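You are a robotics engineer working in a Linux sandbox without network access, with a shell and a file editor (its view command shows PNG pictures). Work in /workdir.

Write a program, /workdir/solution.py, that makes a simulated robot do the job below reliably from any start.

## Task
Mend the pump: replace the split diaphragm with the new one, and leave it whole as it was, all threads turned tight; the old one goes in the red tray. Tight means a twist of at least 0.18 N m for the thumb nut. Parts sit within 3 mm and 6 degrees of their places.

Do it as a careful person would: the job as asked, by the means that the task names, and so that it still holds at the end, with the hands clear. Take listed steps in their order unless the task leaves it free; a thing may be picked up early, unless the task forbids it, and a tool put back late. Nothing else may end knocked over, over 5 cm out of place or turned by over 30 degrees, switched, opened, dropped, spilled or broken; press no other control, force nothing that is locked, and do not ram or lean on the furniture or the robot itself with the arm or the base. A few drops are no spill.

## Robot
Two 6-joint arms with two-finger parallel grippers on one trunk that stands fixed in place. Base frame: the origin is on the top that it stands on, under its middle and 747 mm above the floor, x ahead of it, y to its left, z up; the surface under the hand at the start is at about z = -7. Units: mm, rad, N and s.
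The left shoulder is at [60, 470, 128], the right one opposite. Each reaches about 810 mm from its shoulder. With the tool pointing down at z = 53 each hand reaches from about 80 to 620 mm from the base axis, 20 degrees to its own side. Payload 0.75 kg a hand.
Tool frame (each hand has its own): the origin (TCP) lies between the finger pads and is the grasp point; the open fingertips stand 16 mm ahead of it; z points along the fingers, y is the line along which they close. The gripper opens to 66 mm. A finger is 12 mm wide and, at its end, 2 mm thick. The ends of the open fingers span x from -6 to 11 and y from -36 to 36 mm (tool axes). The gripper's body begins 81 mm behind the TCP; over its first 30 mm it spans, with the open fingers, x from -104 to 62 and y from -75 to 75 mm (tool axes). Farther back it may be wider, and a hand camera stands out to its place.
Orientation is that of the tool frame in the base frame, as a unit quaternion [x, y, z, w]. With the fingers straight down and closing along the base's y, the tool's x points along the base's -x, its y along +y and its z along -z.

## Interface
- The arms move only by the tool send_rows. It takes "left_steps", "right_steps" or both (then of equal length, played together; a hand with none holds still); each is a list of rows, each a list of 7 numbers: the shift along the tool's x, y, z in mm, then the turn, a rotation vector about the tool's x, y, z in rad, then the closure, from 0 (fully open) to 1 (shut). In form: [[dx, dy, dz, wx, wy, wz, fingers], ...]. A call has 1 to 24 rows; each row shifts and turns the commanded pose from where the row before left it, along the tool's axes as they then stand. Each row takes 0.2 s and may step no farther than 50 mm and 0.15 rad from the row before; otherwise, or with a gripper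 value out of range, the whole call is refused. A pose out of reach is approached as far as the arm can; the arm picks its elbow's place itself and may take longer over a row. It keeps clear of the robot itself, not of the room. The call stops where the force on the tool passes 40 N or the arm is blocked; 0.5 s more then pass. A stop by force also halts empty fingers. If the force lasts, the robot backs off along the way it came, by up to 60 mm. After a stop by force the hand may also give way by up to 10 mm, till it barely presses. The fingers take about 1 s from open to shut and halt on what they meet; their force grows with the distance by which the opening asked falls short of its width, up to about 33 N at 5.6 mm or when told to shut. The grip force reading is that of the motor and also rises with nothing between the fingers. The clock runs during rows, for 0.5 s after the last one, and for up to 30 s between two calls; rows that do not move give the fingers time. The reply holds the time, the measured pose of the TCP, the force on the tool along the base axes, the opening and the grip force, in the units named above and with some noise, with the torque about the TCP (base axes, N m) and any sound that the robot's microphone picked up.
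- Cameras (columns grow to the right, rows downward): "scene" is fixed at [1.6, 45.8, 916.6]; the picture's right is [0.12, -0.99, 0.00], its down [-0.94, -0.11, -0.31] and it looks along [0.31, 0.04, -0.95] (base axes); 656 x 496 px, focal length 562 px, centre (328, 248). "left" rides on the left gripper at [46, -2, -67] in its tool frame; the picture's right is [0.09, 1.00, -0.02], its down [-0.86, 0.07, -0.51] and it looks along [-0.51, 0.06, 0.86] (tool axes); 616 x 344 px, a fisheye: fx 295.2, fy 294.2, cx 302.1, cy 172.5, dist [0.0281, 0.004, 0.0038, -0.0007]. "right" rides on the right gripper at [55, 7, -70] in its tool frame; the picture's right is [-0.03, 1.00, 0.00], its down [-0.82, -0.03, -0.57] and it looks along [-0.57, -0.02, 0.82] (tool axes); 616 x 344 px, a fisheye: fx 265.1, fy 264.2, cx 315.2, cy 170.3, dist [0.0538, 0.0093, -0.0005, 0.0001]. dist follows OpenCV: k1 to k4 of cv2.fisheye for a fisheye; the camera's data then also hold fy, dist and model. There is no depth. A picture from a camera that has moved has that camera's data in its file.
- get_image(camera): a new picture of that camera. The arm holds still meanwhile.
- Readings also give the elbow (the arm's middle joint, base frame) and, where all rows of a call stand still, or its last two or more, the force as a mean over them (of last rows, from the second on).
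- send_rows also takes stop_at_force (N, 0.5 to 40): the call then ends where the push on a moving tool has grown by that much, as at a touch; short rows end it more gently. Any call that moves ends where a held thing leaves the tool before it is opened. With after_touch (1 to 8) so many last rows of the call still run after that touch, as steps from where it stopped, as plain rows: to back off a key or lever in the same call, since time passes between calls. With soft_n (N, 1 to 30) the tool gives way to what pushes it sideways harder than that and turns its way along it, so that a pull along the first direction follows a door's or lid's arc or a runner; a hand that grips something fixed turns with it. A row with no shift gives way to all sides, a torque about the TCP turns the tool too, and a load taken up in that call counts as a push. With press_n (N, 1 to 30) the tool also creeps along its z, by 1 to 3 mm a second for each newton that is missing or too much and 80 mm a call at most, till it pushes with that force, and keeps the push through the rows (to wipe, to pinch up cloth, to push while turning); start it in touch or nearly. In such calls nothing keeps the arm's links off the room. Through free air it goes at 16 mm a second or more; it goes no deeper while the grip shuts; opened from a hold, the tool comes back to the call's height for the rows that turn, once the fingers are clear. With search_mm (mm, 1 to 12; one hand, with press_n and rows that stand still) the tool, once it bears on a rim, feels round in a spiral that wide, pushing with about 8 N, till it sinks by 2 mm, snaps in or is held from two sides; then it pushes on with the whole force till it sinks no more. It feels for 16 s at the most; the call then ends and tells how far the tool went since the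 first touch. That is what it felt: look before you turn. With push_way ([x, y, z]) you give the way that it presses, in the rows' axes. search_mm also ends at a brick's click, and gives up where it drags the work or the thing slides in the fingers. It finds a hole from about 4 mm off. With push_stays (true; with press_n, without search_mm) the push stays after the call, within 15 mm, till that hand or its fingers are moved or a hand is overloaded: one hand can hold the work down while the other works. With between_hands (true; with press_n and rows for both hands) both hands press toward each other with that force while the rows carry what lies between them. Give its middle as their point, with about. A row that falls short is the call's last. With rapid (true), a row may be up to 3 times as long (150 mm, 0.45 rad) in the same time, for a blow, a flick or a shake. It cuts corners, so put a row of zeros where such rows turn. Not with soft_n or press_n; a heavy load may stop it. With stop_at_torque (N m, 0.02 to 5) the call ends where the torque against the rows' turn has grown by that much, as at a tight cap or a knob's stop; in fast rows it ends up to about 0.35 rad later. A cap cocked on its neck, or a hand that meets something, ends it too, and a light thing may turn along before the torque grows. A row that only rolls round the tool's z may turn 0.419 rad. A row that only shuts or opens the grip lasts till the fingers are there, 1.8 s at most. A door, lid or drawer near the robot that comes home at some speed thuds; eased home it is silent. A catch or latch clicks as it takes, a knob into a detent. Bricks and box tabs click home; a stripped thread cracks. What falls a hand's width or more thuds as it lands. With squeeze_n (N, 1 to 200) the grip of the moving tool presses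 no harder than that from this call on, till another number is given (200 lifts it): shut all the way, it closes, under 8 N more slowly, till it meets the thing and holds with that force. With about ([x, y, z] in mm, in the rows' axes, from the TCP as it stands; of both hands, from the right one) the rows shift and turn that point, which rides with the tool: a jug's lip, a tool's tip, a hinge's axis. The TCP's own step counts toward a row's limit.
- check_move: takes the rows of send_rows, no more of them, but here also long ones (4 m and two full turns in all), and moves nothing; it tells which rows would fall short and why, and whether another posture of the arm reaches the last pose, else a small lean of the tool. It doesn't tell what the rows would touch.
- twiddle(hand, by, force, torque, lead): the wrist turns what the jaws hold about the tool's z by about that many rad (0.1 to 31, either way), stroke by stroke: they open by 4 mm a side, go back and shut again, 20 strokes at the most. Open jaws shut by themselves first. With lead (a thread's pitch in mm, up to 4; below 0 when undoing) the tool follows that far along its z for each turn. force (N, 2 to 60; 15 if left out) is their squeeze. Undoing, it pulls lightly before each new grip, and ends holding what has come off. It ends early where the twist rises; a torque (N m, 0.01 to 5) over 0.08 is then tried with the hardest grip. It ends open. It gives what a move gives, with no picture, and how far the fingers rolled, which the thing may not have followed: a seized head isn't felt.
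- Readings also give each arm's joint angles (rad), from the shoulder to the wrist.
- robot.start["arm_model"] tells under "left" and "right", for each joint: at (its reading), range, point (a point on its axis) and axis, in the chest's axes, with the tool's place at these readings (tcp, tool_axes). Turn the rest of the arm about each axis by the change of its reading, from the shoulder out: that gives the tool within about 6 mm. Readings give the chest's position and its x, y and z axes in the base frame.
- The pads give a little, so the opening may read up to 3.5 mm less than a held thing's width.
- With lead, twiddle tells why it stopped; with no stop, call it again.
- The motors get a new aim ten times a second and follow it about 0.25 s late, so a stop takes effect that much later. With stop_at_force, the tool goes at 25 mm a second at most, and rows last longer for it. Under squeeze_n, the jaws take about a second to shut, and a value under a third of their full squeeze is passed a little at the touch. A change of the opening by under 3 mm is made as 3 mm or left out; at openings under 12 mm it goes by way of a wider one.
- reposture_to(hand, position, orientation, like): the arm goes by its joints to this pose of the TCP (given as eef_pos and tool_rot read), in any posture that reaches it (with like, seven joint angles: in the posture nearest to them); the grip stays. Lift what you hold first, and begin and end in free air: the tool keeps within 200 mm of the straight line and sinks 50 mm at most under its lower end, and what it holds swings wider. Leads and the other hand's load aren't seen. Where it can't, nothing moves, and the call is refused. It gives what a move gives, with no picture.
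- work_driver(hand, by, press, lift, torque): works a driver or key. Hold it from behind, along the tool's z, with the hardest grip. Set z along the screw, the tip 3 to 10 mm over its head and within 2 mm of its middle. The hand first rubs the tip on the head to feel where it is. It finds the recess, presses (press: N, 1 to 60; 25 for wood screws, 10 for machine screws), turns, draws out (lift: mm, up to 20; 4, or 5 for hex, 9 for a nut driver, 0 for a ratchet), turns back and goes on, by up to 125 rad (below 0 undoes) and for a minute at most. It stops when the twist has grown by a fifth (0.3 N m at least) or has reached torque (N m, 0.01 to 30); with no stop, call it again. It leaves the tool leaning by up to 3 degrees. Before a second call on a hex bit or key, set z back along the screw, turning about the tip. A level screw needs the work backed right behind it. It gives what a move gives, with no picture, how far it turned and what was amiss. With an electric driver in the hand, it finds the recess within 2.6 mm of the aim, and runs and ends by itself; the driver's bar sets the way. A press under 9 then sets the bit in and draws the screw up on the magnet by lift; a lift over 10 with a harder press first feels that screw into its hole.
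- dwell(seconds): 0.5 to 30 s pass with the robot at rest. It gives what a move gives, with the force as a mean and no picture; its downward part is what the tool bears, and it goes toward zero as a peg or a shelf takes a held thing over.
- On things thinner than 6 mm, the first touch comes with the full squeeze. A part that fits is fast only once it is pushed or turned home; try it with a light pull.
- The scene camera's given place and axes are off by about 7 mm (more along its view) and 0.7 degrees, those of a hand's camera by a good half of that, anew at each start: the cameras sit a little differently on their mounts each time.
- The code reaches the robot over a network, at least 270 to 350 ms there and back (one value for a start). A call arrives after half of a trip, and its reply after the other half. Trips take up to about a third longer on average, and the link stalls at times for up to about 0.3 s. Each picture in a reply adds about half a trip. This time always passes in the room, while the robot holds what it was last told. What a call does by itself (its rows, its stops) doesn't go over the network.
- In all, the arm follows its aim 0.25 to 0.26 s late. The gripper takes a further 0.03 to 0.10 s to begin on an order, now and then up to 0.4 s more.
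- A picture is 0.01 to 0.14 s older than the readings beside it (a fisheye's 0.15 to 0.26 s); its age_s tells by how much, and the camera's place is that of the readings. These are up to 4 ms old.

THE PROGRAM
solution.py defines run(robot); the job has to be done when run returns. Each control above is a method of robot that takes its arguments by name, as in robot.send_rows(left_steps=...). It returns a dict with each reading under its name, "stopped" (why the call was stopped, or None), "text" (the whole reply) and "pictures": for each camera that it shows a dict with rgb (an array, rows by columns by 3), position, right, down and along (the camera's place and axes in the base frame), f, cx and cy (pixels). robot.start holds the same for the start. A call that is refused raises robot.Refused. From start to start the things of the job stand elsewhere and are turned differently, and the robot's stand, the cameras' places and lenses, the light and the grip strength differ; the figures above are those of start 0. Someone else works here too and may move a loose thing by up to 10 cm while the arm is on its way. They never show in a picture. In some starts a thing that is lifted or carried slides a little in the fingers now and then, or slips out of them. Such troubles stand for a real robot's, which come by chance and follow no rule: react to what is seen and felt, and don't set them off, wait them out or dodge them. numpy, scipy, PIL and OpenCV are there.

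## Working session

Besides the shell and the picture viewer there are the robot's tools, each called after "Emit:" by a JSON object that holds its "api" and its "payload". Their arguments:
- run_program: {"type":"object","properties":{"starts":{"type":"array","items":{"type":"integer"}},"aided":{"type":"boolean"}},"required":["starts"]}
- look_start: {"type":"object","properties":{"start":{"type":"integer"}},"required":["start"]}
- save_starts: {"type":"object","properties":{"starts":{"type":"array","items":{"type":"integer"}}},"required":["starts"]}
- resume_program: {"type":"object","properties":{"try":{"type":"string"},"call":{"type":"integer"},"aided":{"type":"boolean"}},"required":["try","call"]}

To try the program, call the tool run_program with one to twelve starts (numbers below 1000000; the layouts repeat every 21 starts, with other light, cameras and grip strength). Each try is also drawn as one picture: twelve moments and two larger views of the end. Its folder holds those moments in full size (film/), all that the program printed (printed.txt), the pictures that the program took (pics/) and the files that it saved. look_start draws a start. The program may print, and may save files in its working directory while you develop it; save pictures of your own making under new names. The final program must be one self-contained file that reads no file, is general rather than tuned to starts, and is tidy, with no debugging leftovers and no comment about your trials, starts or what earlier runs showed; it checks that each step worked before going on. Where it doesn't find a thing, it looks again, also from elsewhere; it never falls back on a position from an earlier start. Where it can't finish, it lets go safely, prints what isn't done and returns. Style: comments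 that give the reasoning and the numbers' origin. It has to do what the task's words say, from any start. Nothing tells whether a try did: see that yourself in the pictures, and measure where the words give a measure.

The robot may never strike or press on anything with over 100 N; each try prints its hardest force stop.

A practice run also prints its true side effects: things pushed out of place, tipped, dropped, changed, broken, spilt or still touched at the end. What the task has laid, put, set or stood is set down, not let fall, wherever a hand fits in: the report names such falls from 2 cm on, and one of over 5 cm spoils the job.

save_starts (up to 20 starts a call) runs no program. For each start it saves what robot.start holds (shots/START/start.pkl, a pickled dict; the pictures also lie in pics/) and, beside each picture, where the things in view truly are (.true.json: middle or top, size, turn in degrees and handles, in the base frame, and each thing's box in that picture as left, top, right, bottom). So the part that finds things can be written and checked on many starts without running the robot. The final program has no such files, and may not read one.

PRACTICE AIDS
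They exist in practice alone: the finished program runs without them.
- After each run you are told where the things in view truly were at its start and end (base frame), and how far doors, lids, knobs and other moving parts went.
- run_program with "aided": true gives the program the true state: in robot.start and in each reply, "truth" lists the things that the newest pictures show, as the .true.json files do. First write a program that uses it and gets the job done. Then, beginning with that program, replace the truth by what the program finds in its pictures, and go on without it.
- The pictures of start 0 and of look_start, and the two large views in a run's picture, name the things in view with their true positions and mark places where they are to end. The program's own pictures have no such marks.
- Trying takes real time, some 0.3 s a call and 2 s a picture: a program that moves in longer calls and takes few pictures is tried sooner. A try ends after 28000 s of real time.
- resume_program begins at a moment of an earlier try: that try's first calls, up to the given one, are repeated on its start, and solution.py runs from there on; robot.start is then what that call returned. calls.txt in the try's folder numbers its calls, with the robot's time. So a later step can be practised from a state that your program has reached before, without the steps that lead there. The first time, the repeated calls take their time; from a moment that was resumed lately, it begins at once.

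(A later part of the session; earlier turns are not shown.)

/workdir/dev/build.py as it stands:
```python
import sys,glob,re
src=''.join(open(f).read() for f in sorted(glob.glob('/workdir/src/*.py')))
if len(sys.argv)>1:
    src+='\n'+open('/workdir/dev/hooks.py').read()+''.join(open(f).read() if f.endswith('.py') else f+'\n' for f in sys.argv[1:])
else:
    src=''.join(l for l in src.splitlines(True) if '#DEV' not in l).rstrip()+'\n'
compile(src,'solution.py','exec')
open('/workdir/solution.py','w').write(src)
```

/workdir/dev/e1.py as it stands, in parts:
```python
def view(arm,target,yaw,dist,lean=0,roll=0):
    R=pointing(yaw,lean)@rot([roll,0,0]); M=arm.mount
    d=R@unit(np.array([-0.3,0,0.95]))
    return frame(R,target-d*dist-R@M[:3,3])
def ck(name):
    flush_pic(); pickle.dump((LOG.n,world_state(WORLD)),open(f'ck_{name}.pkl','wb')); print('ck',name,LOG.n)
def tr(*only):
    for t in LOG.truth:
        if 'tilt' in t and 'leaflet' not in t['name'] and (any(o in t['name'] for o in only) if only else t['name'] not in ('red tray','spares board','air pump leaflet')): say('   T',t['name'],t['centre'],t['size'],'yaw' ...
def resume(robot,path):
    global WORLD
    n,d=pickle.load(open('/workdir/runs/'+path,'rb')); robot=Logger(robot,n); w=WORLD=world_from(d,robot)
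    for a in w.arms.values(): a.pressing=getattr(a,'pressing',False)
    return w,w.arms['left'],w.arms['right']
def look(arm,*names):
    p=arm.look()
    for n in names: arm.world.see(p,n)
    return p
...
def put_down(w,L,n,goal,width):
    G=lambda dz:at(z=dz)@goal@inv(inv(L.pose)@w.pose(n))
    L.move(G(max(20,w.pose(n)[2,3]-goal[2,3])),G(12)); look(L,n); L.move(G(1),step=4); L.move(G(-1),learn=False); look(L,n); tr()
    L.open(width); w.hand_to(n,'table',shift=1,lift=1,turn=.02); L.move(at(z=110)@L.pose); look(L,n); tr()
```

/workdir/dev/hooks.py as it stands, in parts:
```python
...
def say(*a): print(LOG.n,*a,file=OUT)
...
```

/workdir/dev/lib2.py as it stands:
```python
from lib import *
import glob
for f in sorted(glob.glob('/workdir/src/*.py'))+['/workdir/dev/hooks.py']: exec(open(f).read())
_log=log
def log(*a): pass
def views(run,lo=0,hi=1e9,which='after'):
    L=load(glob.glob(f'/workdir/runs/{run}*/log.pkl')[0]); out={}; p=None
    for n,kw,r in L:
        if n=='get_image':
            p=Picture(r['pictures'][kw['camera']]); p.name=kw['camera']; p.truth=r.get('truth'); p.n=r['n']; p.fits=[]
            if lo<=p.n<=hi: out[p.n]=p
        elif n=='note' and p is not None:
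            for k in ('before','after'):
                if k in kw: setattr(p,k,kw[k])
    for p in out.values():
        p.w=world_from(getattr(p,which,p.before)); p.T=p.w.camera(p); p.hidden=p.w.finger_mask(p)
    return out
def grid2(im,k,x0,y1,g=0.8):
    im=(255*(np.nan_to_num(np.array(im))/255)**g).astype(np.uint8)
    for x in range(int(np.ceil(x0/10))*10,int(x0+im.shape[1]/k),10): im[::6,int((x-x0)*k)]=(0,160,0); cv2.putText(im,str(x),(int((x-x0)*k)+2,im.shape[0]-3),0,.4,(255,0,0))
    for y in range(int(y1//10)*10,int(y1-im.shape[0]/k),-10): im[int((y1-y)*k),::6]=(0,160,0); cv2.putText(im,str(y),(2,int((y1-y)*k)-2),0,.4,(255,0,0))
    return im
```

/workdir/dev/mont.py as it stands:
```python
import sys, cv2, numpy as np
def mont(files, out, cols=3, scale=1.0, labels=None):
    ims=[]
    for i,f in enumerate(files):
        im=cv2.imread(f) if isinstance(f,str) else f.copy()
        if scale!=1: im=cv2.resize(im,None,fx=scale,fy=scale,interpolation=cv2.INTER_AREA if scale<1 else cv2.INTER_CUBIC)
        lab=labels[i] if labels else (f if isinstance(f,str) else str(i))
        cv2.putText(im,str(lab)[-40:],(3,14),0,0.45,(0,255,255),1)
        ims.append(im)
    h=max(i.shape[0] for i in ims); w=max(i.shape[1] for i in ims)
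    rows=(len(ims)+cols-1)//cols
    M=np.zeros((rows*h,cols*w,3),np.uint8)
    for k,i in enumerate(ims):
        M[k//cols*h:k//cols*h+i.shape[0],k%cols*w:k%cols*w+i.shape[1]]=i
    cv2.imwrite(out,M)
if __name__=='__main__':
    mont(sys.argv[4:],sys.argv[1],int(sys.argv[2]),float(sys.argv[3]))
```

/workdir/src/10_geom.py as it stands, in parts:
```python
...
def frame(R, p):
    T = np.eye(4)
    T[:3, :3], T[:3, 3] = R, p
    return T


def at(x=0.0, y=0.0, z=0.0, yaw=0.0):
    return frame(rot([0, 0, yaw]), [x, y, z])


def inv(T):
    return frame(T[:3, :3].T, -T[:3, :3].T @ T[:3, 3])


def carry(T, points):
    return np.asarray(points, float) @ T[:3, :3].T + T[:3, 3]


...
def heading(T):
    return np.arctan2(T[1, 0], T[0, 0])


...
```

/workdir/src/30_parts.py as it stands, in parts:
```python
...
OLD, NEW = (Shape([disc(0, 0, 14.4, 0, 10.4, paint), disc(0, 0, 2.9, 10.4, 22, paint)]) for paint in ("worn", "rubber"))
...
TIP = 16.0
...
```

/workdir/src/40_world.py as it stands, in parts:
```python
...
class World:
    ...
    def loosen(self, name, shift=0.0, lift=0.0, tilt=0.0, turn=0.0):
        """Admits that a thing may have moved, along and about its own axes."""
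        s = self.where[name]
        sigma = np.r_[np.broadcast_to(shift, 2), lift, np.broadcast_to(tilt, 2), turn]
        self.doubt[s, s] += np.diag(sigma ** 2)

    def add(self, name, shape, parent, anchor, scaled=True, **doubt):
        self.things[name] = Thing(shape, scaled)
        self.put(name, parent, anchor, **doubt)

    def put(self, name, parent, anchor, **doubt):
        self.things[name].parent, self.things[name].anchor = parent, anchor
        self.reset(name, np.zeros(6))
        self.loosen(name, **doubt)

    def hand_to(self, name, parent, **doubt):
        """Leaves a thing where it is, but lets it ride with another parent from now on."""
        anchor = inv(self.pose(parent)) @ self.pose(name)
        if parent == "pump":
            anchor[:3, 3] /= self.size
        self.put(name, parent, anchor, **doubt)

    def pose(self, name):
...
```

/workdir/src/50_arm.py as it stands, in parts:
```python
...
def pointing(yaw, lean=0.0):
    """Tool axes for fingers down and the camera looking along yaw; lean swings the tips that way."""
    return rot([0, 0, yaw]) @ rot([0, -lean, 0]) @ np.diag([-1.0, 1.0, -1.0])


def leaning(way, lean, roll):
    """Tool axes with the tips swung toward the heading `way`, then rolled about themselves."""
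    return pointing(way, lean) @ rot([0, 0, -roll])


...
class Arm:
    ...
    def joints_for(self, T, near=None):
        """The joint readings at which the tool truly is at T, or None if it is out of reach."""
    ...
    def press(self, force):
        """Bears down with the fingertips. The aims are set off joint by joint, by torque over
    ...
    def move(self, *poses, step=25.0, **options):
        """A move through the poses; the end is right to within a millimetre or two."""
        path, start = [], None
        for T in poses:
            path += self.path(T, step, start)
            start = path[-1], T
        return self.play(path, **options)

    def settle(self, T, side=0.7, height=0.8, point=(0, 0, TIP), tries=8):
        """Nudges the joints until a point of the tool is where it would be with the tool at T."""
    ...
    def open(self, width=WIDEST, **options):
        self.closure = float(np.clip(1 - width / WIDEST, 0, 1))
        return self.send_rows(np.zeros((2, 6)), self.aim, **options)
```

```bash
cd /workdir && grep -v "miss\|# gap\|thumb nut\|pump cover\|new diaph\|T arm k" runs/019*/out.txt | cut -c1-200
```

```text
406 715.2s r send_rows {'right_steps': 5, 'left_steps': 5} [233.1   6.7  28.4] F [ 1.1  4.3 11.6] M [0.37, -0.1, -0.08] w 41.3 33.3  
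406         other [216.5  76.6  35.1] F [-0.7 -1.5 -0.3]
406    T air pump [216.0, 66.0, 35.0] [179.0, 60.0, 74.0] yaw -74.0 tilt 0 [-2.0, 72.0]
406    T split diaphragm [215.0, 69.0, 32.0] [30.0, 30.0, 23.0] yaw -74.0 tilt 0 [21.0, 44.0]
407 716.5s l send_rows {'left_steps': 2, 'right_steps': 2} [216.6  76.6  35.1] F [-0.5 -1.9  1.7] M [0.18, 0.07, -0.12] w 29.2 32.8  ['heard: pop']
407         other [233.1   6.7  28.4] F [ 1.1  4.9 10.6]
408 718.3s l send_rows {'left_steps': 5, 'right_steps': 5} [216.4  76.8  35. ] F [-0.5  0.6 -4.7] M [-0.06, -0.1, 0.02] w 29.2 32.6  
408         other [233.1   6.6  28.4] F [-0.1  2.9 12.2]
408 lead [  0.7  -1.2 -10.    2.9   0.2  -4.4]
409 720.2s l send_rows {'left_steps': 5, 'right_steps': 5} [216.6  76.1  36.5] F [-2.1  3.4 -6.1] M [-0.17, -0.11, 0.04] w 29.2 33.2  
409         other [233.1   6.6  28.4] F [ 1.1  3.7 11. ]
409 lead [ 1.1 -7.2 -8.9  3.6 -6.   0.6]
410 722.1s l send_rows {'left_steps': 5, 'right_steps': 5} [216.8  76.   36.6] F [-1.7  3.5 -6.1] M [-0.02, -0.16, -0.05] w 29.2 32.7  
410         other [233.1   6.6  28.4] F [ 0.5  3.2 12.1]
410 lead [  1.3 -15.5 -16.7   2.6  -1.4   3.6]
411    T air pump [216.0, 66.0, 35.0] [179.0, 60.0, 74.0] yaw -74.0 tilt 0 [-2.0, 72.0]
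411    T split diaphragm [215.0, 69.0, 34.0] [30.0, 30.0, 23.0] yaw -74.0 tilt 0 [22.0, 46.0]
412 724.5s l send_rows {'left_steps': 5, 'right_steps': 5} [216.8  75.9  37.2] F [-2.4  4.6 -6.5] M [0.09, 0.02, -0.01] w 29.2 32.5  
412         other [233.1   6.6  28.4] F [ 1.4  2.7 12. ]
412 lead [  1.4 -18.  -16.4   4.9 -10.1  -1.4]
413 726.5s l send_rows {'left_steps': 5, 'right_steps': 5} [216.8  75.9  37.3] F [-2.1  4.9 -8. ] M [-0.11, -0.16, 0.0] w 29.2 32.9  
413         other [233.1   6.6  28.4] F [ 0.4  3.2 11.9]
413 lead [  0.8 -19.5 -20.2   5.9  -6.6  -2.4]
414 728.3s l send_rows {'left_steps': 5, 'right_steps': 5} [216.8  75.9  37.5] F [-1.1  4.4 -6.5] M [0.24, 0.07, -0.07] w 29.2 33.4  
414         other [233.1   6.6  28.4] F [ 1.   1.5 13.2]
414 lead [  0.8 -20.9 -21.6   6.6  -7.9  -3.4]
415    T air pump [216.0, 66.0, 35.0] [179.0, 60.0, 74.0] yaw -74.0 tilt 0 [-2.0, 72.0]
415    T split diaphragm [215.0, 69.0, 35.0] [30.0, 30.0, 23.0] yaw -74.0 tilt 0 [23.0, 47.0]
416 730.7s l send_rows {'left_steps': 5, 'right_steps': 5} [216.8  75.8  37.6] F [-4.   6.5 -8.1] M [0.01, -0.11, -0.06] w 29.2 33.3  
416         other [233.1   6.5  28.4] F [ 0.9  2.4 12.6]
416 lead [  0.6 -22.7 -22.9   7.3  -8.5  -2.4]
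417 732.5s l send_rows {'left_steps': 5, 'right_steps': 5} [216.8  75.6  38.1] F [-2.   6.5 -7. ] M [0.32, 0.07, -0.14] w 29.2 32.7  
417         other [233.2   6.3  28.5] F [ 1.8  2.9 12.5]
417 lead [  0.8 -23.7 -23.9   7.1 -10.3   0.6]
418 734.4s l send_rows {'left_steps': 5, 'right_steps': 5} [216.8  75.6  38.3] F [-4.6 10.7 -9.2] M [-0.04, -0.1, 0.04] w 29.2 33.0  
418         other [233.2   6.2  28.5] F [ 2.2  2.4 13. ]
418 lead [  0.8 -25.7 -25.5   8.9 -11.6  -2.4]
419    T air pump [216.0, 66.0, 35.0] [179.0, 60.0, 74.0] yaw -74.0 tilt 0 [-2.0, 72.0]
419    T split diaphragm [215.0, 68.0, 36.0] [30.0, 30.0, 23.0] yaw -75.0 tilt 0 [24.0, 47.0]
420 736.8s l send_rows {'left_steps': 5, 'right_steps': 5} [216.9  75.1  38.3] F [ -1.5   5.7 -10.1] M [0.37, 0.1, -0.12] w 29.2 33.6  
420         other [233.3   5.9  28.5] F [ 2.4  1.5 13.1]
420 lead [  0.7 -28.6 -26.2   7.8 -11.2  -0.4]
421 738.7s l send_rows {'left_steps': 5, 'right_steps': 5} [216.9  75.1  38.5] F [ -4.5  11.1 -11. ] M [0.01, -0.08, 0.06] w 29.2 32.9  
421         other [233.3   5.8  28.5] F [ 2.2  2.1 14. ]
421 lead [  0.8 -28.9 -28.3  10.2 -14.   -2.4]
422 740.5s l send_rows {'left_steps': 5, 'right_steps': 5} [222.   65.3  53.7] F [ 0.8 -2.5 -4.7] M [0.2, 0.09, -0.1] w 29.2 33.4  
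422         other [233.4   5.8  28.4] F [ 2.6  3.1 12. ]
422 lead [  0.7 -10.8 -12.3  -0.5   0.3  -2.4]
423    T air pump [216.0, 65.0, 35.0] [179.0, 60.0, 74.0] yaw -73.0 tilt 0 [-2.0, 72.0]
423    T split diaphragm [220.0, 58.0, 52.0] [30.0, 30.0, 23.0] yaw -74.0 tilt 3 [39.0, 64.0]
424    T air pump [216.0, 65.0, 35.0] [179.0, 60.0, 74.0] yaw -73.0 tilt 0 [-2.0, 72.0]
424    T split diaphragm [220.0, 58.0, 52.0] [30.0, 30.0, 23.0] yaw -74.0 tilt 3 [39.0, 64.0]
```

View /workdir/view/a.png

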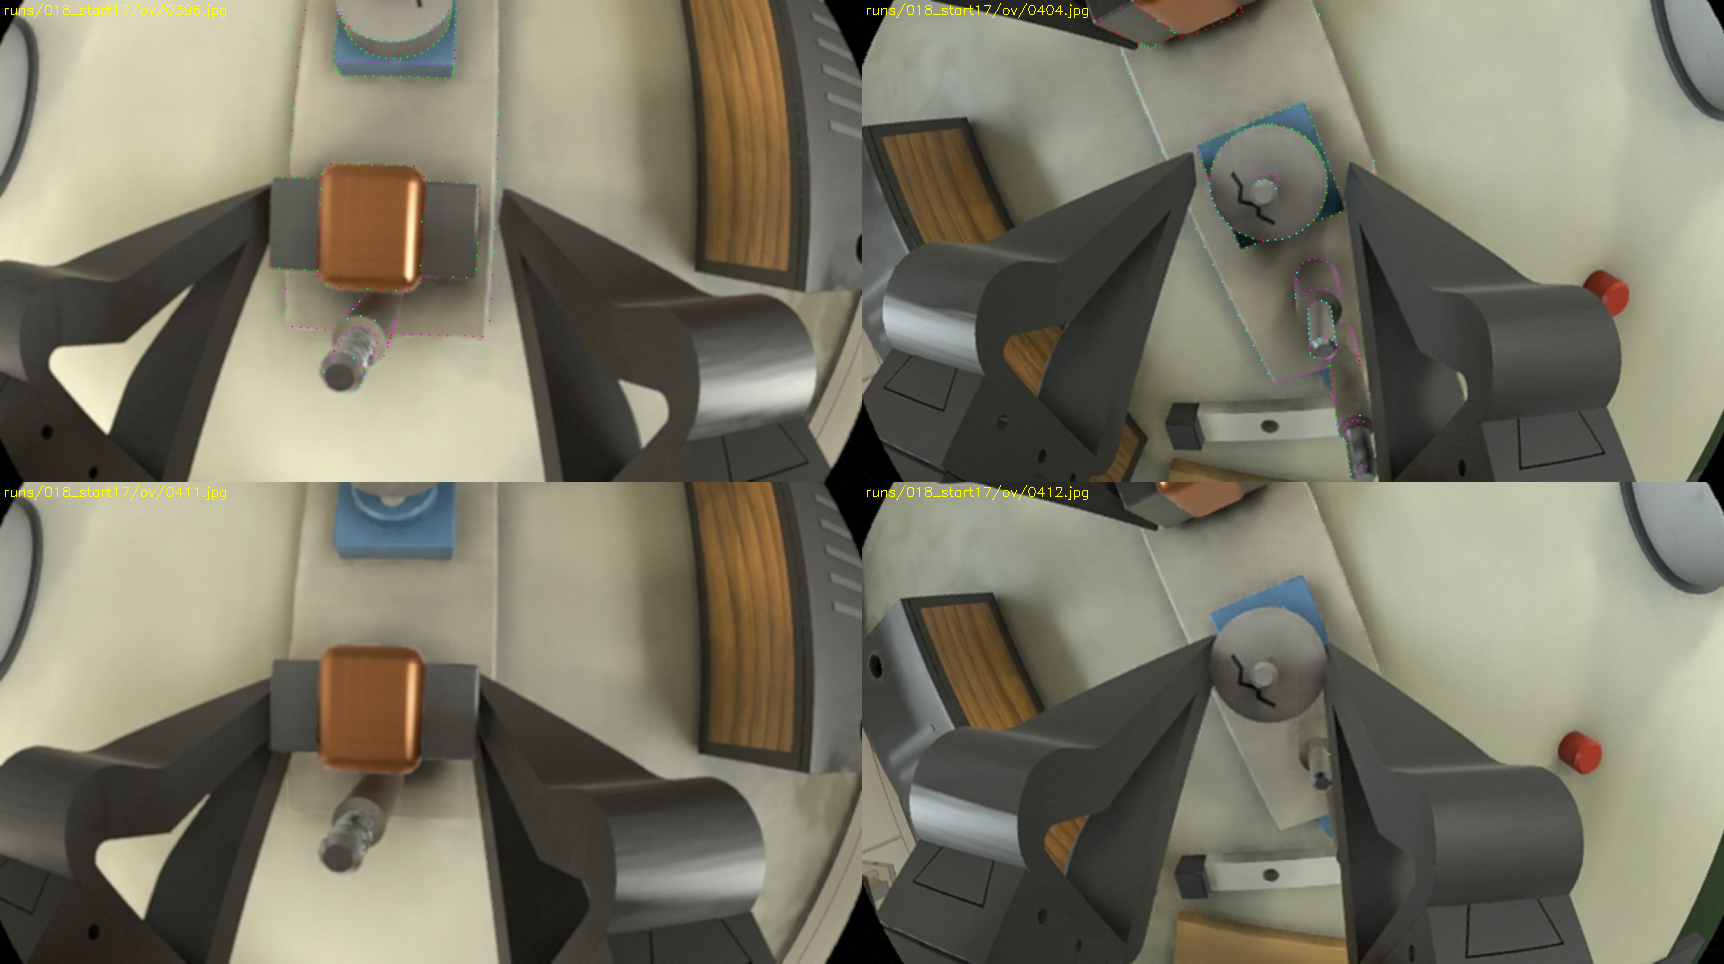

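```bash
cd /workdir && cat > dev/e2.py <<'E'
def run(robot):
    w,L,R=resume(robot,'013_start17/ck_keeper.pkl'); s=w.size
    H=lambda up:frame(leaning(heading(w.pose('pump'))+np.pi,.55,np.pi),carry(w.pose('pump'),np.array([43,0,19+up])*s))@at(-3,0,-TIP)
    R.move(R.pose@at(z=-25),H(45)); R.open(60); look(R,'pump','lever'); R.move(H(0),step=6); R.settle(H(0),side=1.5,height=1.5); look(R,'pump','lever'); R.open(0); ck('held'); R.press(8); tr('air pump')
    L.open(0); L.open(0)
    T=L.pose
    for dz in range(1,14):
        r=L.move(at(z=dz)@T,learn=False); L.pressing=True
        if dz%2==0: look(R); tr('keeper','air pump')
        if L.pose[2,3]>T[2,3]+8 or 'pop' in r['text']: break
    L.move(at(z=20)@T,step=5); look(R); tr('keeper','air pump')
E
python3 dev/build.py dev/e1.py dev/e2.py
```

```text
(no output)
```

Emit:
{"api": "resume_program", "payload": {"try": "013_start17", "call": 293, "aided": true}}

```text
start 17: the program ran to its end; ended at 571 s after 30 calls; force stops 0; side effects: ap base is still touched; ap keeper is still touched; picture: runs/020_start17/film.png
truly, at the start (base frame, mm): air pump middle [215.0, 65.0, 35.0], turned -72.0 degrees; pump cover middle [217.0, 59.0, 36.0], turned -72.0 degrees; new diaphragm middle [313.0, 370.0, 9.0], turned -102.0 degrees; thumb nut middle [195.0, 127.0, 68.0], turned -72.0 degrees; thumb nut middle [239.0, -8.0, 69.0], turned -131.0 degrees; scrap top [356.0, -136.0, 1.0], turned -80.0 degrees; red tray middle [356.0, -136.0, 8.0], turned -80.0 degrees; spares board middle [251.0, 265.0, 2.0], turned -19.0 degrees; air pump leaflet middle [548.0, 44.0, 130.0], turned -96.0 degrees; teal t-shirt middle [432.0, -432.0, 33.0], its own corners (two of the hem, then the upper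 outer ends) [[459.0, -491.0, -1.0], [410.0, -443.0, -1.0], [439.0, -326.0, -1.0], [470.0, -407.0, -1.0]], the middle of its top edge [453.0, -416.0, 74.0], 17% lying open
truly, at the end (base frame, mm): air pump middle [213.0, 69.0, 39.0], turned -74.0 degrees; magnet arm middle [211.0, 74.0, 45.0], turned -74.0 degrees; pump cover middle [344.0, 120.0, 23.0], turned -73.0 degrees; new diaphragm middle [313.0, 370.0, 9.0], turned -102.0 degrees; arm keeper middle [201.0, 108.0, 56.0], turned -74.0 degrees; thumb nut middle [130.0, 199.0, 4.0], turned -178.0 degrees; thumb nut middle [130.0, 259.0, 4.0], turned -66.0 degrees; split diaphragm middle [212.0, 73.0, 37.0], turned -74.0 degrees; scrap top [356.0, -136.0, 1.0], turned -80.0 degrees; spares board middle [251.0, 265.0, 2.0], turned -19.0 degrees; red tray middle [356.0, -136.0, 8.0], turned -80.0 degrees; air pump leaflet middle [548.0, 44.0, 130.0], turned -96.0 degrees
ck held 299
```

```bash
cd /workdir && grep -v "miss\|# gap\|thumb nut\|pump cover\|new diaph" runs/020*/out.txt | cut -c1-200
```

```text
294 533.2s r send_rows {'right_steps': 7} [233.4   9.1  73.3] F [ 5.4  8.2 -1.2] M [-0.14, 0.16, 0.1] w 0.0 25.8  
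295 535.2s r send_rows {'right_steps': 2} [233.5   9.1  73.3] F [ 2.7  5.5 -2.3] M [-0.03, -0.06, 0.01] w 60.5 0.1  
296    see pump 0.76 |u| 1.3 at [217.   62.4  -4.5] yaw -73.4 tilt 0.0 in table [217.   62.4   0. ] s 1.039 | err [ 0.2  0.3 -2.8] tilt 0 yaw -73.0
296    see lever 0.89 |u| 1.6 at [214.4  71.3  31. ] yaw -73.5 tilt 0.0 in pump [-9.4  0.  35.3] s 1.039 | err [ 1.  -0.4 -1.9] tilt 0 yaw -73.0
297 538.6s r send_rows {'right_steps': 10} [232.8   9.2  26.3] F [1.  1.4 1.5] M [-0.16, 0.1, 0.13] w 60.5 0.1  
298    see pump 0.48 |u| 0.9 at [217.   62.4  -4.4] yaw -73.5 tilt 0.0 in table [217.   62.4   0. ] s 1.039 | err [ 0.3  0.3 -2.8] tilt 0 yaw -73.0
298    see lever 0.74 |u| 1.1 at [214.4  71.3  30.8] yaw -73.5 tilt 0.0 in pump [-9.4  0.  35.3] s 1.039 | err [ 1.  -0.4 -2. ] tilt 0 yaw -73.0
299 540.9s r send_rows {'right_steps': 2} [232.7   9.1  26. ] F [-1.8  0.2 -0.2] M [0.19, -0.08, -0.04] w 41.3 33.1  
300 542.8s r send_rows {'right_steps': 5} [232.5   9.2  26. ] F [ 3.6  8.  10.7] M [0.26, -0.1, -0.1] w 41.3 33.1  
300    T air pump [215.0, 68.0, 35.0] [179.0, 60.0, 74.0] yaw -73.0 tilt 0 [-2.0, 72.0]
301 544.0s l send_rows {'left_steps': 2, 'right_steps': 2} [203.7 113.3  57.5] F [-1.6  0.2 -0.2] M [0.03, 0.06, -0.05] w 15.6 32.4  
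301         other [232.5   9.2  26. ] F [ 3.2  7.  10.7]
302 545.3s l send_rows {'left_steps': 2, 'right_steps': 2} [203.7 113.3  57.5] F [-0.9 -0.4  0.4] M [0.04, 0.04, 0.01] w 15.6 32.4  
302         other [232.5   9.2  26. ] F [ 3.9  6.9 11.2]
303 546.7s l send_rows {'left_steps': 3, 'right_steps': 3} [203.7 113.3  57.5] F [-0.1 -2.2 -6.2] M [-0.14, -0.05, -0.02] w 15.6 33.6  
303         other [232.5   9.2  26. ] F [ 3.9  7.5 14.2]
304 548.3s l send_rows {'left_steps': 3, 'right_steps': 3} [203.7 113.4  57.5] F [ 1.  -2.7 -8.2] M [-0.25, -0.1, 0.03] w 15.6 33.1  
304         other [232.5   9.2  26. ] F [ 3.8  7.8 12.6]
305    T air pump [215.0, 68.0, 35.0] [179.0, 60.0, 74.0] yaw -73.0 tilt 0 [-2.0, 72.0]
305    T arm keeper [203.0, 107.0, 49.0] [17.0, 17.0, 15.0] yaw -74.0 tilt 0 [42.0, 57.0]
306 550.4s l send_rows {'left_steps': 3, 'right_steps': 3} [203.6 113.5  57.5] F [-0.1 -3.6 -9. ] M [-0.24, -0.17, 0.03] w 15.6 33.0  
306         other [232.4   9.3  26. ] F [ 4.7  9.8 10.9]
307 551.9s l send_rows {'left_steps': 3, 'right_steps': 3} [203.3 113.7  57.7] F [ 1.5 -7.8 -6.4] M [0.05, 0.05, -0.03] w 15.6 33.2  
307         other [231.8   9.5  25.8] F [2.6 8.9 9.1]
308    T air pump [214.0, 69.0, 35.0] [179.0, 60.0, 74.0] yaw -73.0 tilt 0 [-2.0, 72.0]
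308    T arm keeper [203.0, 108.0, 49.0] [17.0, 17.0, 15.0] yaw -74.0 tilt 0 [42.0, 57.0]
309 553.9s l send_rows {'left_steps': 3, 'right_steps': 3} [203.2 113.7  57.8] F [ 1.9 -6.3 -9.6] M [-0.04, -0.15, 0.02] w 15.6 33.2  
309         other [231.7   9.5  25.8] F [ 3.7  8.2 11. ]
310 555.4s l send_rows {'left_steps': 3, 'right_steps': 3} [203.  113.9  58. ] F [  0.2  -6.1 -12.8] M [-0.16, -0.21, 0.02] w 15.6 33.0  
310         other [231.5   9.6  26. ] F [ 2.6  9.7 11.9]
311    T air pump [214.0, 69.0, 35.0] [179.0, 60.0, 74.0] yaw -73.0 tilt 0 [-2.0, 73.0]
311    T arm keeper [202.0, 108.0, 50.0] [17.0, 17.0, 15.0] yaw -74.0 tilt 0 [42.0, 57.0]
312 557.4s l send_rows {'left_steps': 3, 'right_steps': 3} [202.7 114.2  58.2] F [  0.2  -5.8 -13.4] M [-0.16, -0.16, 0.03] w 15.6 33.5  
312         other [231.5   9.9  26.2] F [ 3.1  9.2 10.3]
313 558.9s l send_rows {'left_steps': 3, 'right_steps': 3} [202.9 114.   58.8] F [  2.5  -8.8 -11.3] M [0.21, 0.05, -0.05] w 15.6 32.7  
313         other [231.5  10.   26.3] F [ 1.2  6.8 11.3]
314    T air pump [214.0, 69.0, 36.0] [179.0, 60.0, 74.0] yaw -73.0 tilt 1 [-2.0, 74.0]
314    T arm keeper [202.0, 108.0, 50.0] [17.0, 17.0, 15.0] yaw -74.0 tilt 0 [43.0, 58.0]
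315 560.9s l send_rows {'left_steps': 3, 'right_steps': 3} [202.8 113.7  59.9] F [ 1.5 -9.2 -8.8] M [0.35, 0.04, -0.03] w 15.6 32.5  
315         other [231.4  10.   26.5] F [ 2.3  5.6 12.7]
316 562.4s l send_rows {'left_steps': 3, 'right_steps': 3} [202.8 113.7  59.9] F [  1.7  -7.3 -11.5] M [-0.05, -0.11, -0.03] w 15.6 32.7  
316         other [231.4  10.   26.4] F [ 2.3  7.4 11.8]
317    T air pump [214.0, 69.0, 36.0] [179.0, 60.0, 74.0] yaw -73.0 tilt 1 [-3.0, 75.0]
317    T arm keeper [202.0, 108.0, 51.0] [17.0, 17.0, 15.0] yaw -74.0 tilt 1 [44.0, 59.0]
318 564.5s l send_rows {'left_steps': 3, 'right_steps': 3} [202.7 113.7  60. ] F [  1.8  -8.3 -13.1] M [-0.18, -0.12, 0.01] w 15.6 32.8  
318         other [231.4  10.   26.5] F [ 1.8  8.  11.2]
319 565.9s l send_rows {'left_steps': 3, 'right_steps': 3} [202.6 113.7  60. ] F [  0.1  -8.9 -16. ] M [-0.19, -0.14, -0.01] w 15.6 32.7  
319         other [231.3  10.   26.5] F [ 2.   9.5 11.8]
320    T air pump [214.0, 69.0, 36.0] [179.0, 60.0, 74.0] yaw -73.0 tilt 1 [-3.0, 76.0]
320    T arm keeper [202.0, 108.0, 52.0] [17.0, 17.0, 15.0] yaw -73.0 tilt 1 [44.0, 59.0]
321 567.9s l send_rows {'left_steps': 3, 'right_steps': 3} [202.6 113.7  60.2] F [  4.8 -13.6 -13.5] M [0.06, 0.17, 0.03] w 15.6 32.8  
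321         other [231.2  10.1  26.6] F [ 2.4 10.7 11.8]
322 570.1s l send_rows {'left_steps': 6, 'right_steps': 6} [202.1 113.8  63.9] F [  4.2 -16.  -15.5] M [0.3, 0.13, -0.07] w 15.6 32.9  
322         other [229.6  11.   27.1] F [ 1.1  7.8 13. ]
323    T air pump [212.0, 70.0, 39.0] [179.0, 60.0, 74.0] yaw -74.0 tilt 3 [-3.0, 81.0]
323    T arm keeper [201.0, 108.0, 55.0] [17.0, 17.0, 15.0] yaw -74.0 tilt 2 [48.0, 63.0]
```

```bash
cd /workdir && cat > dev/e2.py <<'E'
def run(robot):
    w,L,R=resume(robot,'020_start17/ck_held.pkl'); s=w.size
    R.press(12); R.press(22); tr('air pump')
    T=L.pose
    for dz in range(2,26,2):
        r=L.move(at(z=dz)@T,learn=False); L.pressing=True
        if dz%4==0: look(R); tr('keeper','air pump')
        if L.pose[2,3]>T[2,3]+8 or 'pop' in r['text']: break
    look(R); tr('keeper','air pump')
E
python3 dev/build.py dev/e1.py dev/e2.py
```

```text
(no output)
```

Emit:
{"api": "resume_program", "payload": {"try": "020_start17", "call": 299, "aided": true}}

```text
start 17: the program ran to its end; ended at 549 s after 6 calls; force stops 0; side effects: ap base is still touched; ap keeper is still touched; picture: runs/021_start17/film.png
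truly, at the start (base frame, mm): air pump middle [215.0, 65.0, 35.0], turned -72.0 degrees; pump cover middle [217.0, 59.0, 36.0], turned -72.0 degrees; new diaphragm middle [313.0, 370.0, 9.0], turned -102.0 degrees; thumb nut middle [195.0, 127.0, 68.0], turned -72.0 degrees; thumb nut middle [239.0, -8.0, 69.0], turned -131.0 degrees; scrap top [356.0, -136.0, 1.0], turned -80.0 degrees; red tray middle [356.0, -136.0, 8.0], turned -80.0 degrees; spares board middle [251.0, 265.0, 2.0], turned -19.0 degrees; air pump leaflet middle [548.0, 44.0, 130.0], turned -96.0 degrees; teal t-shirt middle [432.0, -432.0, 33.0], its own corners (two of the hem, then the upper outer ends) [[459.0, -491.0, -1.0], [410.0, -443.0, -1.0], [439.0, -326.0, -1.0], [470.0, -407.0, -1.0]], the middle of its top edge [453.0, -416.0, 74.0], 17% lying open
truly, at the end (base frame, mm): air pump middle [215.0, 68.0, 35.0], turned -73.0 degrees; magnet arm middle [213.0, 73.0, 40.0], turned -73.0 degrees; pump cover middle [344.0, 120.0, 23.0], turned -73.0 degrees; new diaphragm middle [313.0, 370.0, 9.0], turned -102.0 degrees; arm keeper middle [203.0, 107.0, 51.0], turned -74.0 degrees; thumb nut middle [130.0, 199.0, 4.0], turned -178.0 degrees; thumb nut middle [130.0, 259.0, 4.0], turned -66.0 degrees; split diaphragm middle [214.0, 71.0, 32.0], turned -73.0 degrees; scrap top [356.0, -136.0, 1.0], turned -80.0 degrees; spares board middle [251.0, 265.0, 2.0], turned -19.0 degrees; red tray middle [356.0, -136.0, 8.0], turned -80.0 degrees; air pump leaflet middle [548.0, 44.0, 130.0], turned -96.0 degrees
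```

```bash
cd /workdir && grep -v "miss\|# gap\|thumb nut\|pump cover\|new diaph" runs/021*/out.txt | cut -c1-200
```

```text
300 542.8s r send_rows {'right_steps': 5} [232.6   9.2  25.9] F [ 5.3 11.3 14.3] M [0.24, -0.26, -0.04] w 41.3 33.1  
301 544.6s r send_rows {'right_steps': 5} [232.4   9.2  25.8] F [ 6.9 16.7 20.7] M [0.64, -0.32, -0.39] w 41.3 33.0  
301    T air pump [215.0, 68.0, 35.0] [179.0, 60.0, 74.0] yaw -73.0 tilt 0 [-2.0, 72.0]
302 546.1s l send_rows {'left_steps': 3, 'right_steps': 3} [203.6 113.2  57.5] F [-0.5 -4.7 -9.5] M [-0.18, -0.14, -0.01] w 15.6 32.9  
302         other [232.4   9.2  25.8] F [ 8.4 14.8 23.6]
303 547.5s l send_rows {'left_steps': 3, 'right_steps': 3} [203.2 113.6  59.5] F [ 0.  -2.7 -4.6] M [-0.18, -0.12, 0.02] w 15.6 32.8  ['heard: pop']
303         other [232.3   8.9  25.8] F [ 7.1 16.2 22.6]
304    T air pump [215.0, 68.0, 35.0] [179.0, 60.0, 74.0] yaw -73.0 tilt 0 [-2.0, 72.0]
304    T arm keeper [203.0, 107.0, 51.0] [17.0, 17.0, 15.0] yaw -74.0 tilt 0 [44.0, 59.0]
305    T air pump [215.0, 68.0, 35.0] [179.0, 60.0, 74.0] yaw -73.0 tilt 0 [-2.0, 72.0]
305    T arm keeper [203.0, 107.0, 51.0] [17.0, 17.0, 15.0] yaw -74.0 tilt 0 [44.0, 59.0]
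```

```bash
cd /workdir && cat >> dev/e1.py <<'E'
def pick(w,L,n,yaw,up,width):
    G=lambda dz:frame(pointing(yaw),carry(w.pose(n),[0,0,up])+[0,0,dz])@at(-2.5,0,-TIP)
    L.open(width); L.move(G(130),G(70)); look(L,n); L.move(G(22)); look(L,n); L.move(G(0),step=6); L.settle(G(0),side=1.2); look(L,n); L.open(0)
    w.hand_to(n,'left',shift=1,lift=.3,tilt=.01,turn=.03); L.move(at(z=110)@L.pose); look(L,n)
def rel(n):
    key={'cover':'pump cover','nut':'thumb nut','new':'new diaphragm','keeper':'arm keeper','lever':'magnet arm'}[n.split()[0]]
    say('   rel',np.round((inv(WORLD.pose('pump'))@WORLD.pose(n))[:3,3]/WORLD.size,2).tolist()); tr(key,'air pump')
E
cat > dev/e2.py <<'E'
def run(robot):
    w,L,R=resume(robot,'018_start17/ck_pulled.pkl'); s=w.size
    w.put('old','left',inv(L.pose)@at(215,72,37),shift=1,lift=1,tilt=.02); look(L,'old')
    R.open(60); R.move(at(z=55)@R.pose,at(0,-330,120)@R.pose)
    L.move(at(z=80)@L.pose)
    grip=inv(L.pose)@w.pose('old')
    for turn in (0,.2,-.2,.4,-.4,.6,.8,1,1.2):
        goal=at(350,-125,w.table+4,turn)
        if L.joints_for(goal@inv(grip)) is not None and L.joints_for(at(z=125)@goal@inv(grip)) is not None: break
    say('turn',turn)
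    put_down(w,L,'old',goal,44)
    yaw=heading(w.pose('pump')); mid=carry(w.pose('pump'),[-9,0,15]); w.loosen('pump',shift=2,turn=.02)
    L.open()
    for dy,dist,lean,roll in ((-1.5,150,.3,0),(0,140,.0,0),(1.5,150,.3,0)):
        L.move(at(z=40)@view(L,mid,yaw+dy,dist,0,roll),view(L,mid,yaw+dy,dist,lean,roll)@at(25,0,0)); look(L,'pump')
    L.move(at(z=60)@L.pose)
    w.add('new',NEW,'table',at(313,370),shift=3)
    pick(w,L,'new',-.4,2,46); ck('new')
E
python3 dev/build.py dev/e1.py dev/e2.py
```

```text
(no output)
```

Emit:
{"api": "resume_program", "payload": {"try": "018_start17", "call": 413, "aided": true}}

```text
start 17: the program crashed; ended at 734 s after 4 calls; force stops 0; side effects: ap worn is still touched; picture: runs/022_start17/film.png
truly, at the start (base frame, mm): air pump middle [215.0, 65.0, 35.0], turned -72.0 degrees; pump cover middle [217.0, 59.0, 36.0], turned -72.0 degrees; new diaphragm middle [313.0, 370.0, 9.0], turned -102.0 degrees; thumb nut middle [195.0, 127.0, 68.0], turned -72.0 degrees; thumb nut middle [239.0, -8.0, 69.0], turned -131.0 degrees; scrap top [356.0, -136.0, 1.0], turned -80.0 degrees; red tray middle [356.0, -136.0, 8.0], turned -80.0 degrees; spares board middle [251.0, 265.0, 2.0], turned -19.0 degrees; air pump leaflet middle [548.0, 44.0, 130.0], turned -96.0 degrees; teal t-shirt middle [432.0, -432.0, 33.0], its own corners (two of the hem, then the upper outer ends) [[459.0, -491.0, -1.0], [410.0, -443.0, -1.0], [439.0, -326.0, -1.0], [470.0, -407.0, -1.0]], the middle of its top edge [453.0, -416.0, 74.0], 17% lying open
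truly, at the end (base frame, mm): air pump middle [215.0, 65.0, 35.0], turned -73.0 degrees; magnet arm middle [227.0, 175.0, 5.0], turned 0.0 degrees; pump cover middle [344.0, 120.0, 23.0], turned -73.0 degrees; new diaphragm middle [313.0, 370.0, 9.0], turned -102.0 degrees; arm keeper middle [80.0, 130.0, 5.0], turned -112.0 degrees; thumb nut middle [130.0, 199.0, 4.0], turned -178.0 degrees; thumb nut middle [130.0, 259.0, 4.0], turned -66.0 degrees; split diaphragm middle [215.0, 72.0, 139.0], turned -74.0 degrees; scrap top [356.0, -136.0, 1.0], turned -80.0 degrees; spares board middle [251.0, 265.0, 2.0], turned -19.0 degrees; teal t-shirt middle [432.0, -432.0, 33.0], its own corners (two of the hem, then the upper outer ends) [[459.0, -491.0, -1.0], [410.0, -443.0, -1.0], [439.0, -326.0, -1.0], [470.0, -407.0, -1.0]], the middle of its top edge [453.0, -416.0, 74.0], 17% lying open; red tray middle [356.0, -136.0, 8.0], turned -80.0 degrees; air pump leaflet middle [548.0, 44.0, 130.0], turned -96.0 degrees
Traceback (most recent call last):
  File "solution.py", line 938, in run
    put_down(w,L,'old',goal,44)
    ~~~~~~~~^^^^^^^^^^^^^^^^^^^
  File "solution.py", line 919, in put_down
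    L.move(G(max(20,w.pose(n)[2,3]-goal[2,3])),G(12)); look(L,n); L.move(G(1),step=4); L.move(G(-1),learn=False); look(L,n); tr()
    ~~~~~~^^^^^^^^^^^^^^^^^^^^^^^^^^^^^^^^^^^^^^^^^^^
  File "solution.py", line 781, in move
    path += self.path(T, step, start)
            ~~~~~~~~~^^^^^^^^^^^^^^^^
  File "solution.py", line 766, in path
    raise Failed("a pose is out of reach")
<run_path>.Failed: a pose is out of reach
```

```bash
cd /workdir && grep -v "miss\|# gap\|thumb nut\|pump cover\|T arm k\|T magn" runs/022*/out.txt | cut -c1-200; python3 dev/mont.py view/a.png 3 0.5 runs/022*/ov/*.jpg
```

```text
414    see old 1.00 |u| 0.8 at [215.2  72.   36.9] yaw -0.0 tilt 0.7 in left [ 0.5  0.1 18. ] s 1.040 | err [ 0.1 -0.1 -1.7] tilt 0 yaw -74.0
415 727.0s r send_rows {'right_steps': 2} [232.2   6.6  29.1] F [ 2.4  4.1 -0.7] M [-0.14, 0.08, 0.1] w 60.1 0.0  
416 731.7s r send_rows {'right_steps': 19} [ 233.5 -321.5  152.2] F [6.7 3.  0.4] M [0.01, -0.17, -0.11] w 60.1 0.2  
417 733.8s l send_rows {'left_steps': 6} [216.9  78.7 141.5] F [-0.8  3.9 -5.1] M [-0.21, -0.08, 0.04] w 29.2 33.0  
417 turn 1.2
```

View /workdir/view/a.png

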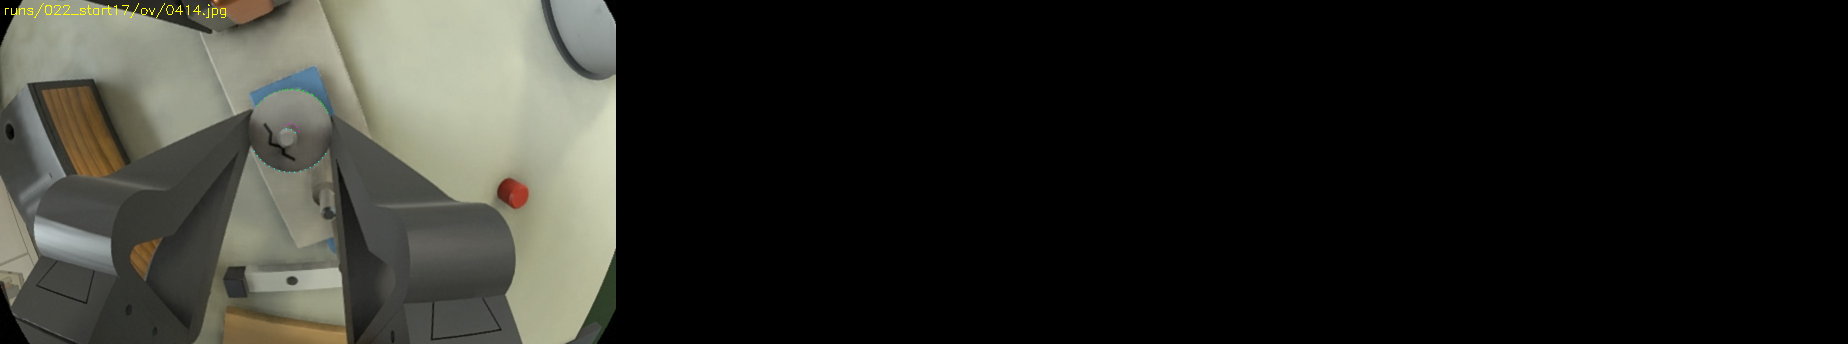

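```bash
cd /workdir/dev && cat > an14.py <<'E'
from an12 import *
with np.printoptions(precision=2): print(L.limits,L.pivots,L.axes,L.zero,w['left joints'],w['right joints'])
for z in (0,40,80,120,160,220):
    o=[]
    for lean in (0,.2,.4,.6,.8,1.0):
        ok=[r for r in range(100,900,5) if L.joints_for(frame(pointing(-.5,lean),[60+r*np.cos(.5),470-r*np.sin(.5),z])@at(z=-TIP)) is not None]
        o.append((min(ok),max(ok)) if ok else None)
    print(z,o)
E
python3 an14.py
```

```text
[[-3.05  3.05]
 [-1.82  1.22]
 [ 0.03  3.11]
 [-3.05  3.05]
 [-1.83  2.2 ]
 [-3.05  3.05]] [[ 60.  469.9  80. ]
 [ 60.  469.9 128. ]
 [109.4 412.1 424.3]
 [237.2 262.8 461.1]
 [301.1 188.1 479.4]
 [300.2 189.3 374.7]] [[ 0.    0.   -1.  ]
 [ 0.76  0.65  0.  ]
 [ 0.76  0.65  0.  ]
 [-0.64  0.75 -0.18]
 [ 0.76  0.65  0.  ]
 [ 0.01 -0.01  1.  ]] [ 0.86  0.06  1.33 -0.    1.77  0.86] [-0.01 -0.    0.    0.03 -0.02 -0.02 -1.64  2.43 -1.14] [-0.01  0.    0.    0.03  0.04 -0.06  6.22 -0.6   0.92]
0 [(115, 595), (160, 635), (210, 680), (540, 715), (675, 745), (765, 765)]
40 [(100, 585), (115, 630), (175, 675), (470, 715), (645, 750), (750, 775)]
80 [(100, 575), (100, 620), (100, 665), (180, 710), (600, 745), (730, 775)]
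120 [(100, 565), (100, 605), (100, 655), (100, 695), (110, 740), (705, 770)]
160 [(100, 545), (100, 590), (100, 640), (100, 685), (100, 725), (135, 765)]
220 [(100, 515), (100, 560), (100, 610), (100, 660), (100, 705), (100, 745)]
```

```bash
cd /workdir && sed -i "s/goal=at(350,-125,w.table+4,turn)/goal=at(135,-10,w.table,turn)/" dev/e2.py && python3 dev/build.py dev/e1.py dev/e2.py
```

```text
(no output)
```

Emit:
{"api": "resume_program", "payload": {"try": "018_start17", "call": 413, "aided": true}}

```text
start 17: the program ran to its end; ended at 791 s after 33 calls; force stops 0; side effects: ap diaphragm is still touched; picture: runs/023_start17/film.png
truly, at the start (base frame, mm): air pump middle [215.0, 65.0, 35.0], turned -72.0 degrees; pump cover middle [217.0, 59.0, 36.0], turned -72.0 degrees; new diaphragm middle [313.0, 370.0, 9.0], turned -102.0 degrees; thumb nut middle [195.0, 127.0, 68.0], turned -72.0 degrees; thumb nut middle [239.0, -8.0, 69.0], turned -131.0 degrees; scrap top [356.0, -136.0, 1.0], turned -80.0 degrees; red tray middle [356.0, -136.0, 8.0], turned -80.0 degrees; spares board middle [251.0, 265.0, 2.0], turned -19.0 degrees; air pump leaflet middle [548.0, 44.0, 130.0], turned -96.0 degrees; teal t-shirt middle [432.0, -432.0, 33.0], its own corners (two of the hem, then the upper outer ends) [[459.0, -491.0, -1.0], [410.0, -443.0, -1.0], [439.0, -326.0, -1.0], [470.0, -407.0, -1.0]], the middle of its top edge [453.0, -416.0, 74.0], 17% lying open
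truly, at the end (base frame, mm): air pump middle [215.0, 65.0, 35.0], turned -73.0 degrees; magnet arm middle [227.0, 175.0, 5.0], turned 0.0 degrees; pump cover middle [344.0, 120.0, 23.0], turned -73.0 degrees; new diaphragm middle [313.0, 377.0, 116.0], turned -101.0 degrees; arm keeper middle [80.0, 130.0, 5.0], turned -112.0 degrees; thumb nut middle [130.0, 199.0, 4.0], turned -178.0 degrees; thumb nut middle [130.0, 259.0, 4.0], turned -66.0 degrees; split diaphragm middle [135.0, -10.0, 9.0], turned -74.0 degrees; scrap top [356.0, -136.0, 1.0], turned -80.0 degrees; spares board middle [251.0, 265.0, 2.0], turned -19.0 degrees; orange towel middle [401.0, 548.0, 19.0], its own corners [[308.0, 553.0, -1.0], [353.0, 465.0, -2.0], [422.0, 429.0, 0.0], [491.0, 626.0, -2.0]], 23% lying open; teal t-shirt middle [432.0, -432.0, 33.0], its own corners (two of the hem, then the upper outer ends) [[459.0, -491.0, -1.0], [410.0, -443.0, -1.0], [439.0, -326.0, -1.0], [470.0, -407.0, -1.0]], the middle of its top edge [453.0, -416.0, 74.0], 17% lying open; red tray middle [356.0, -136.0, 8.0], turned -80.0 degrees; air pump leaflet middle [548.0, 44.0, 130.0], turned -96.0 degrees
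ck new 446
```

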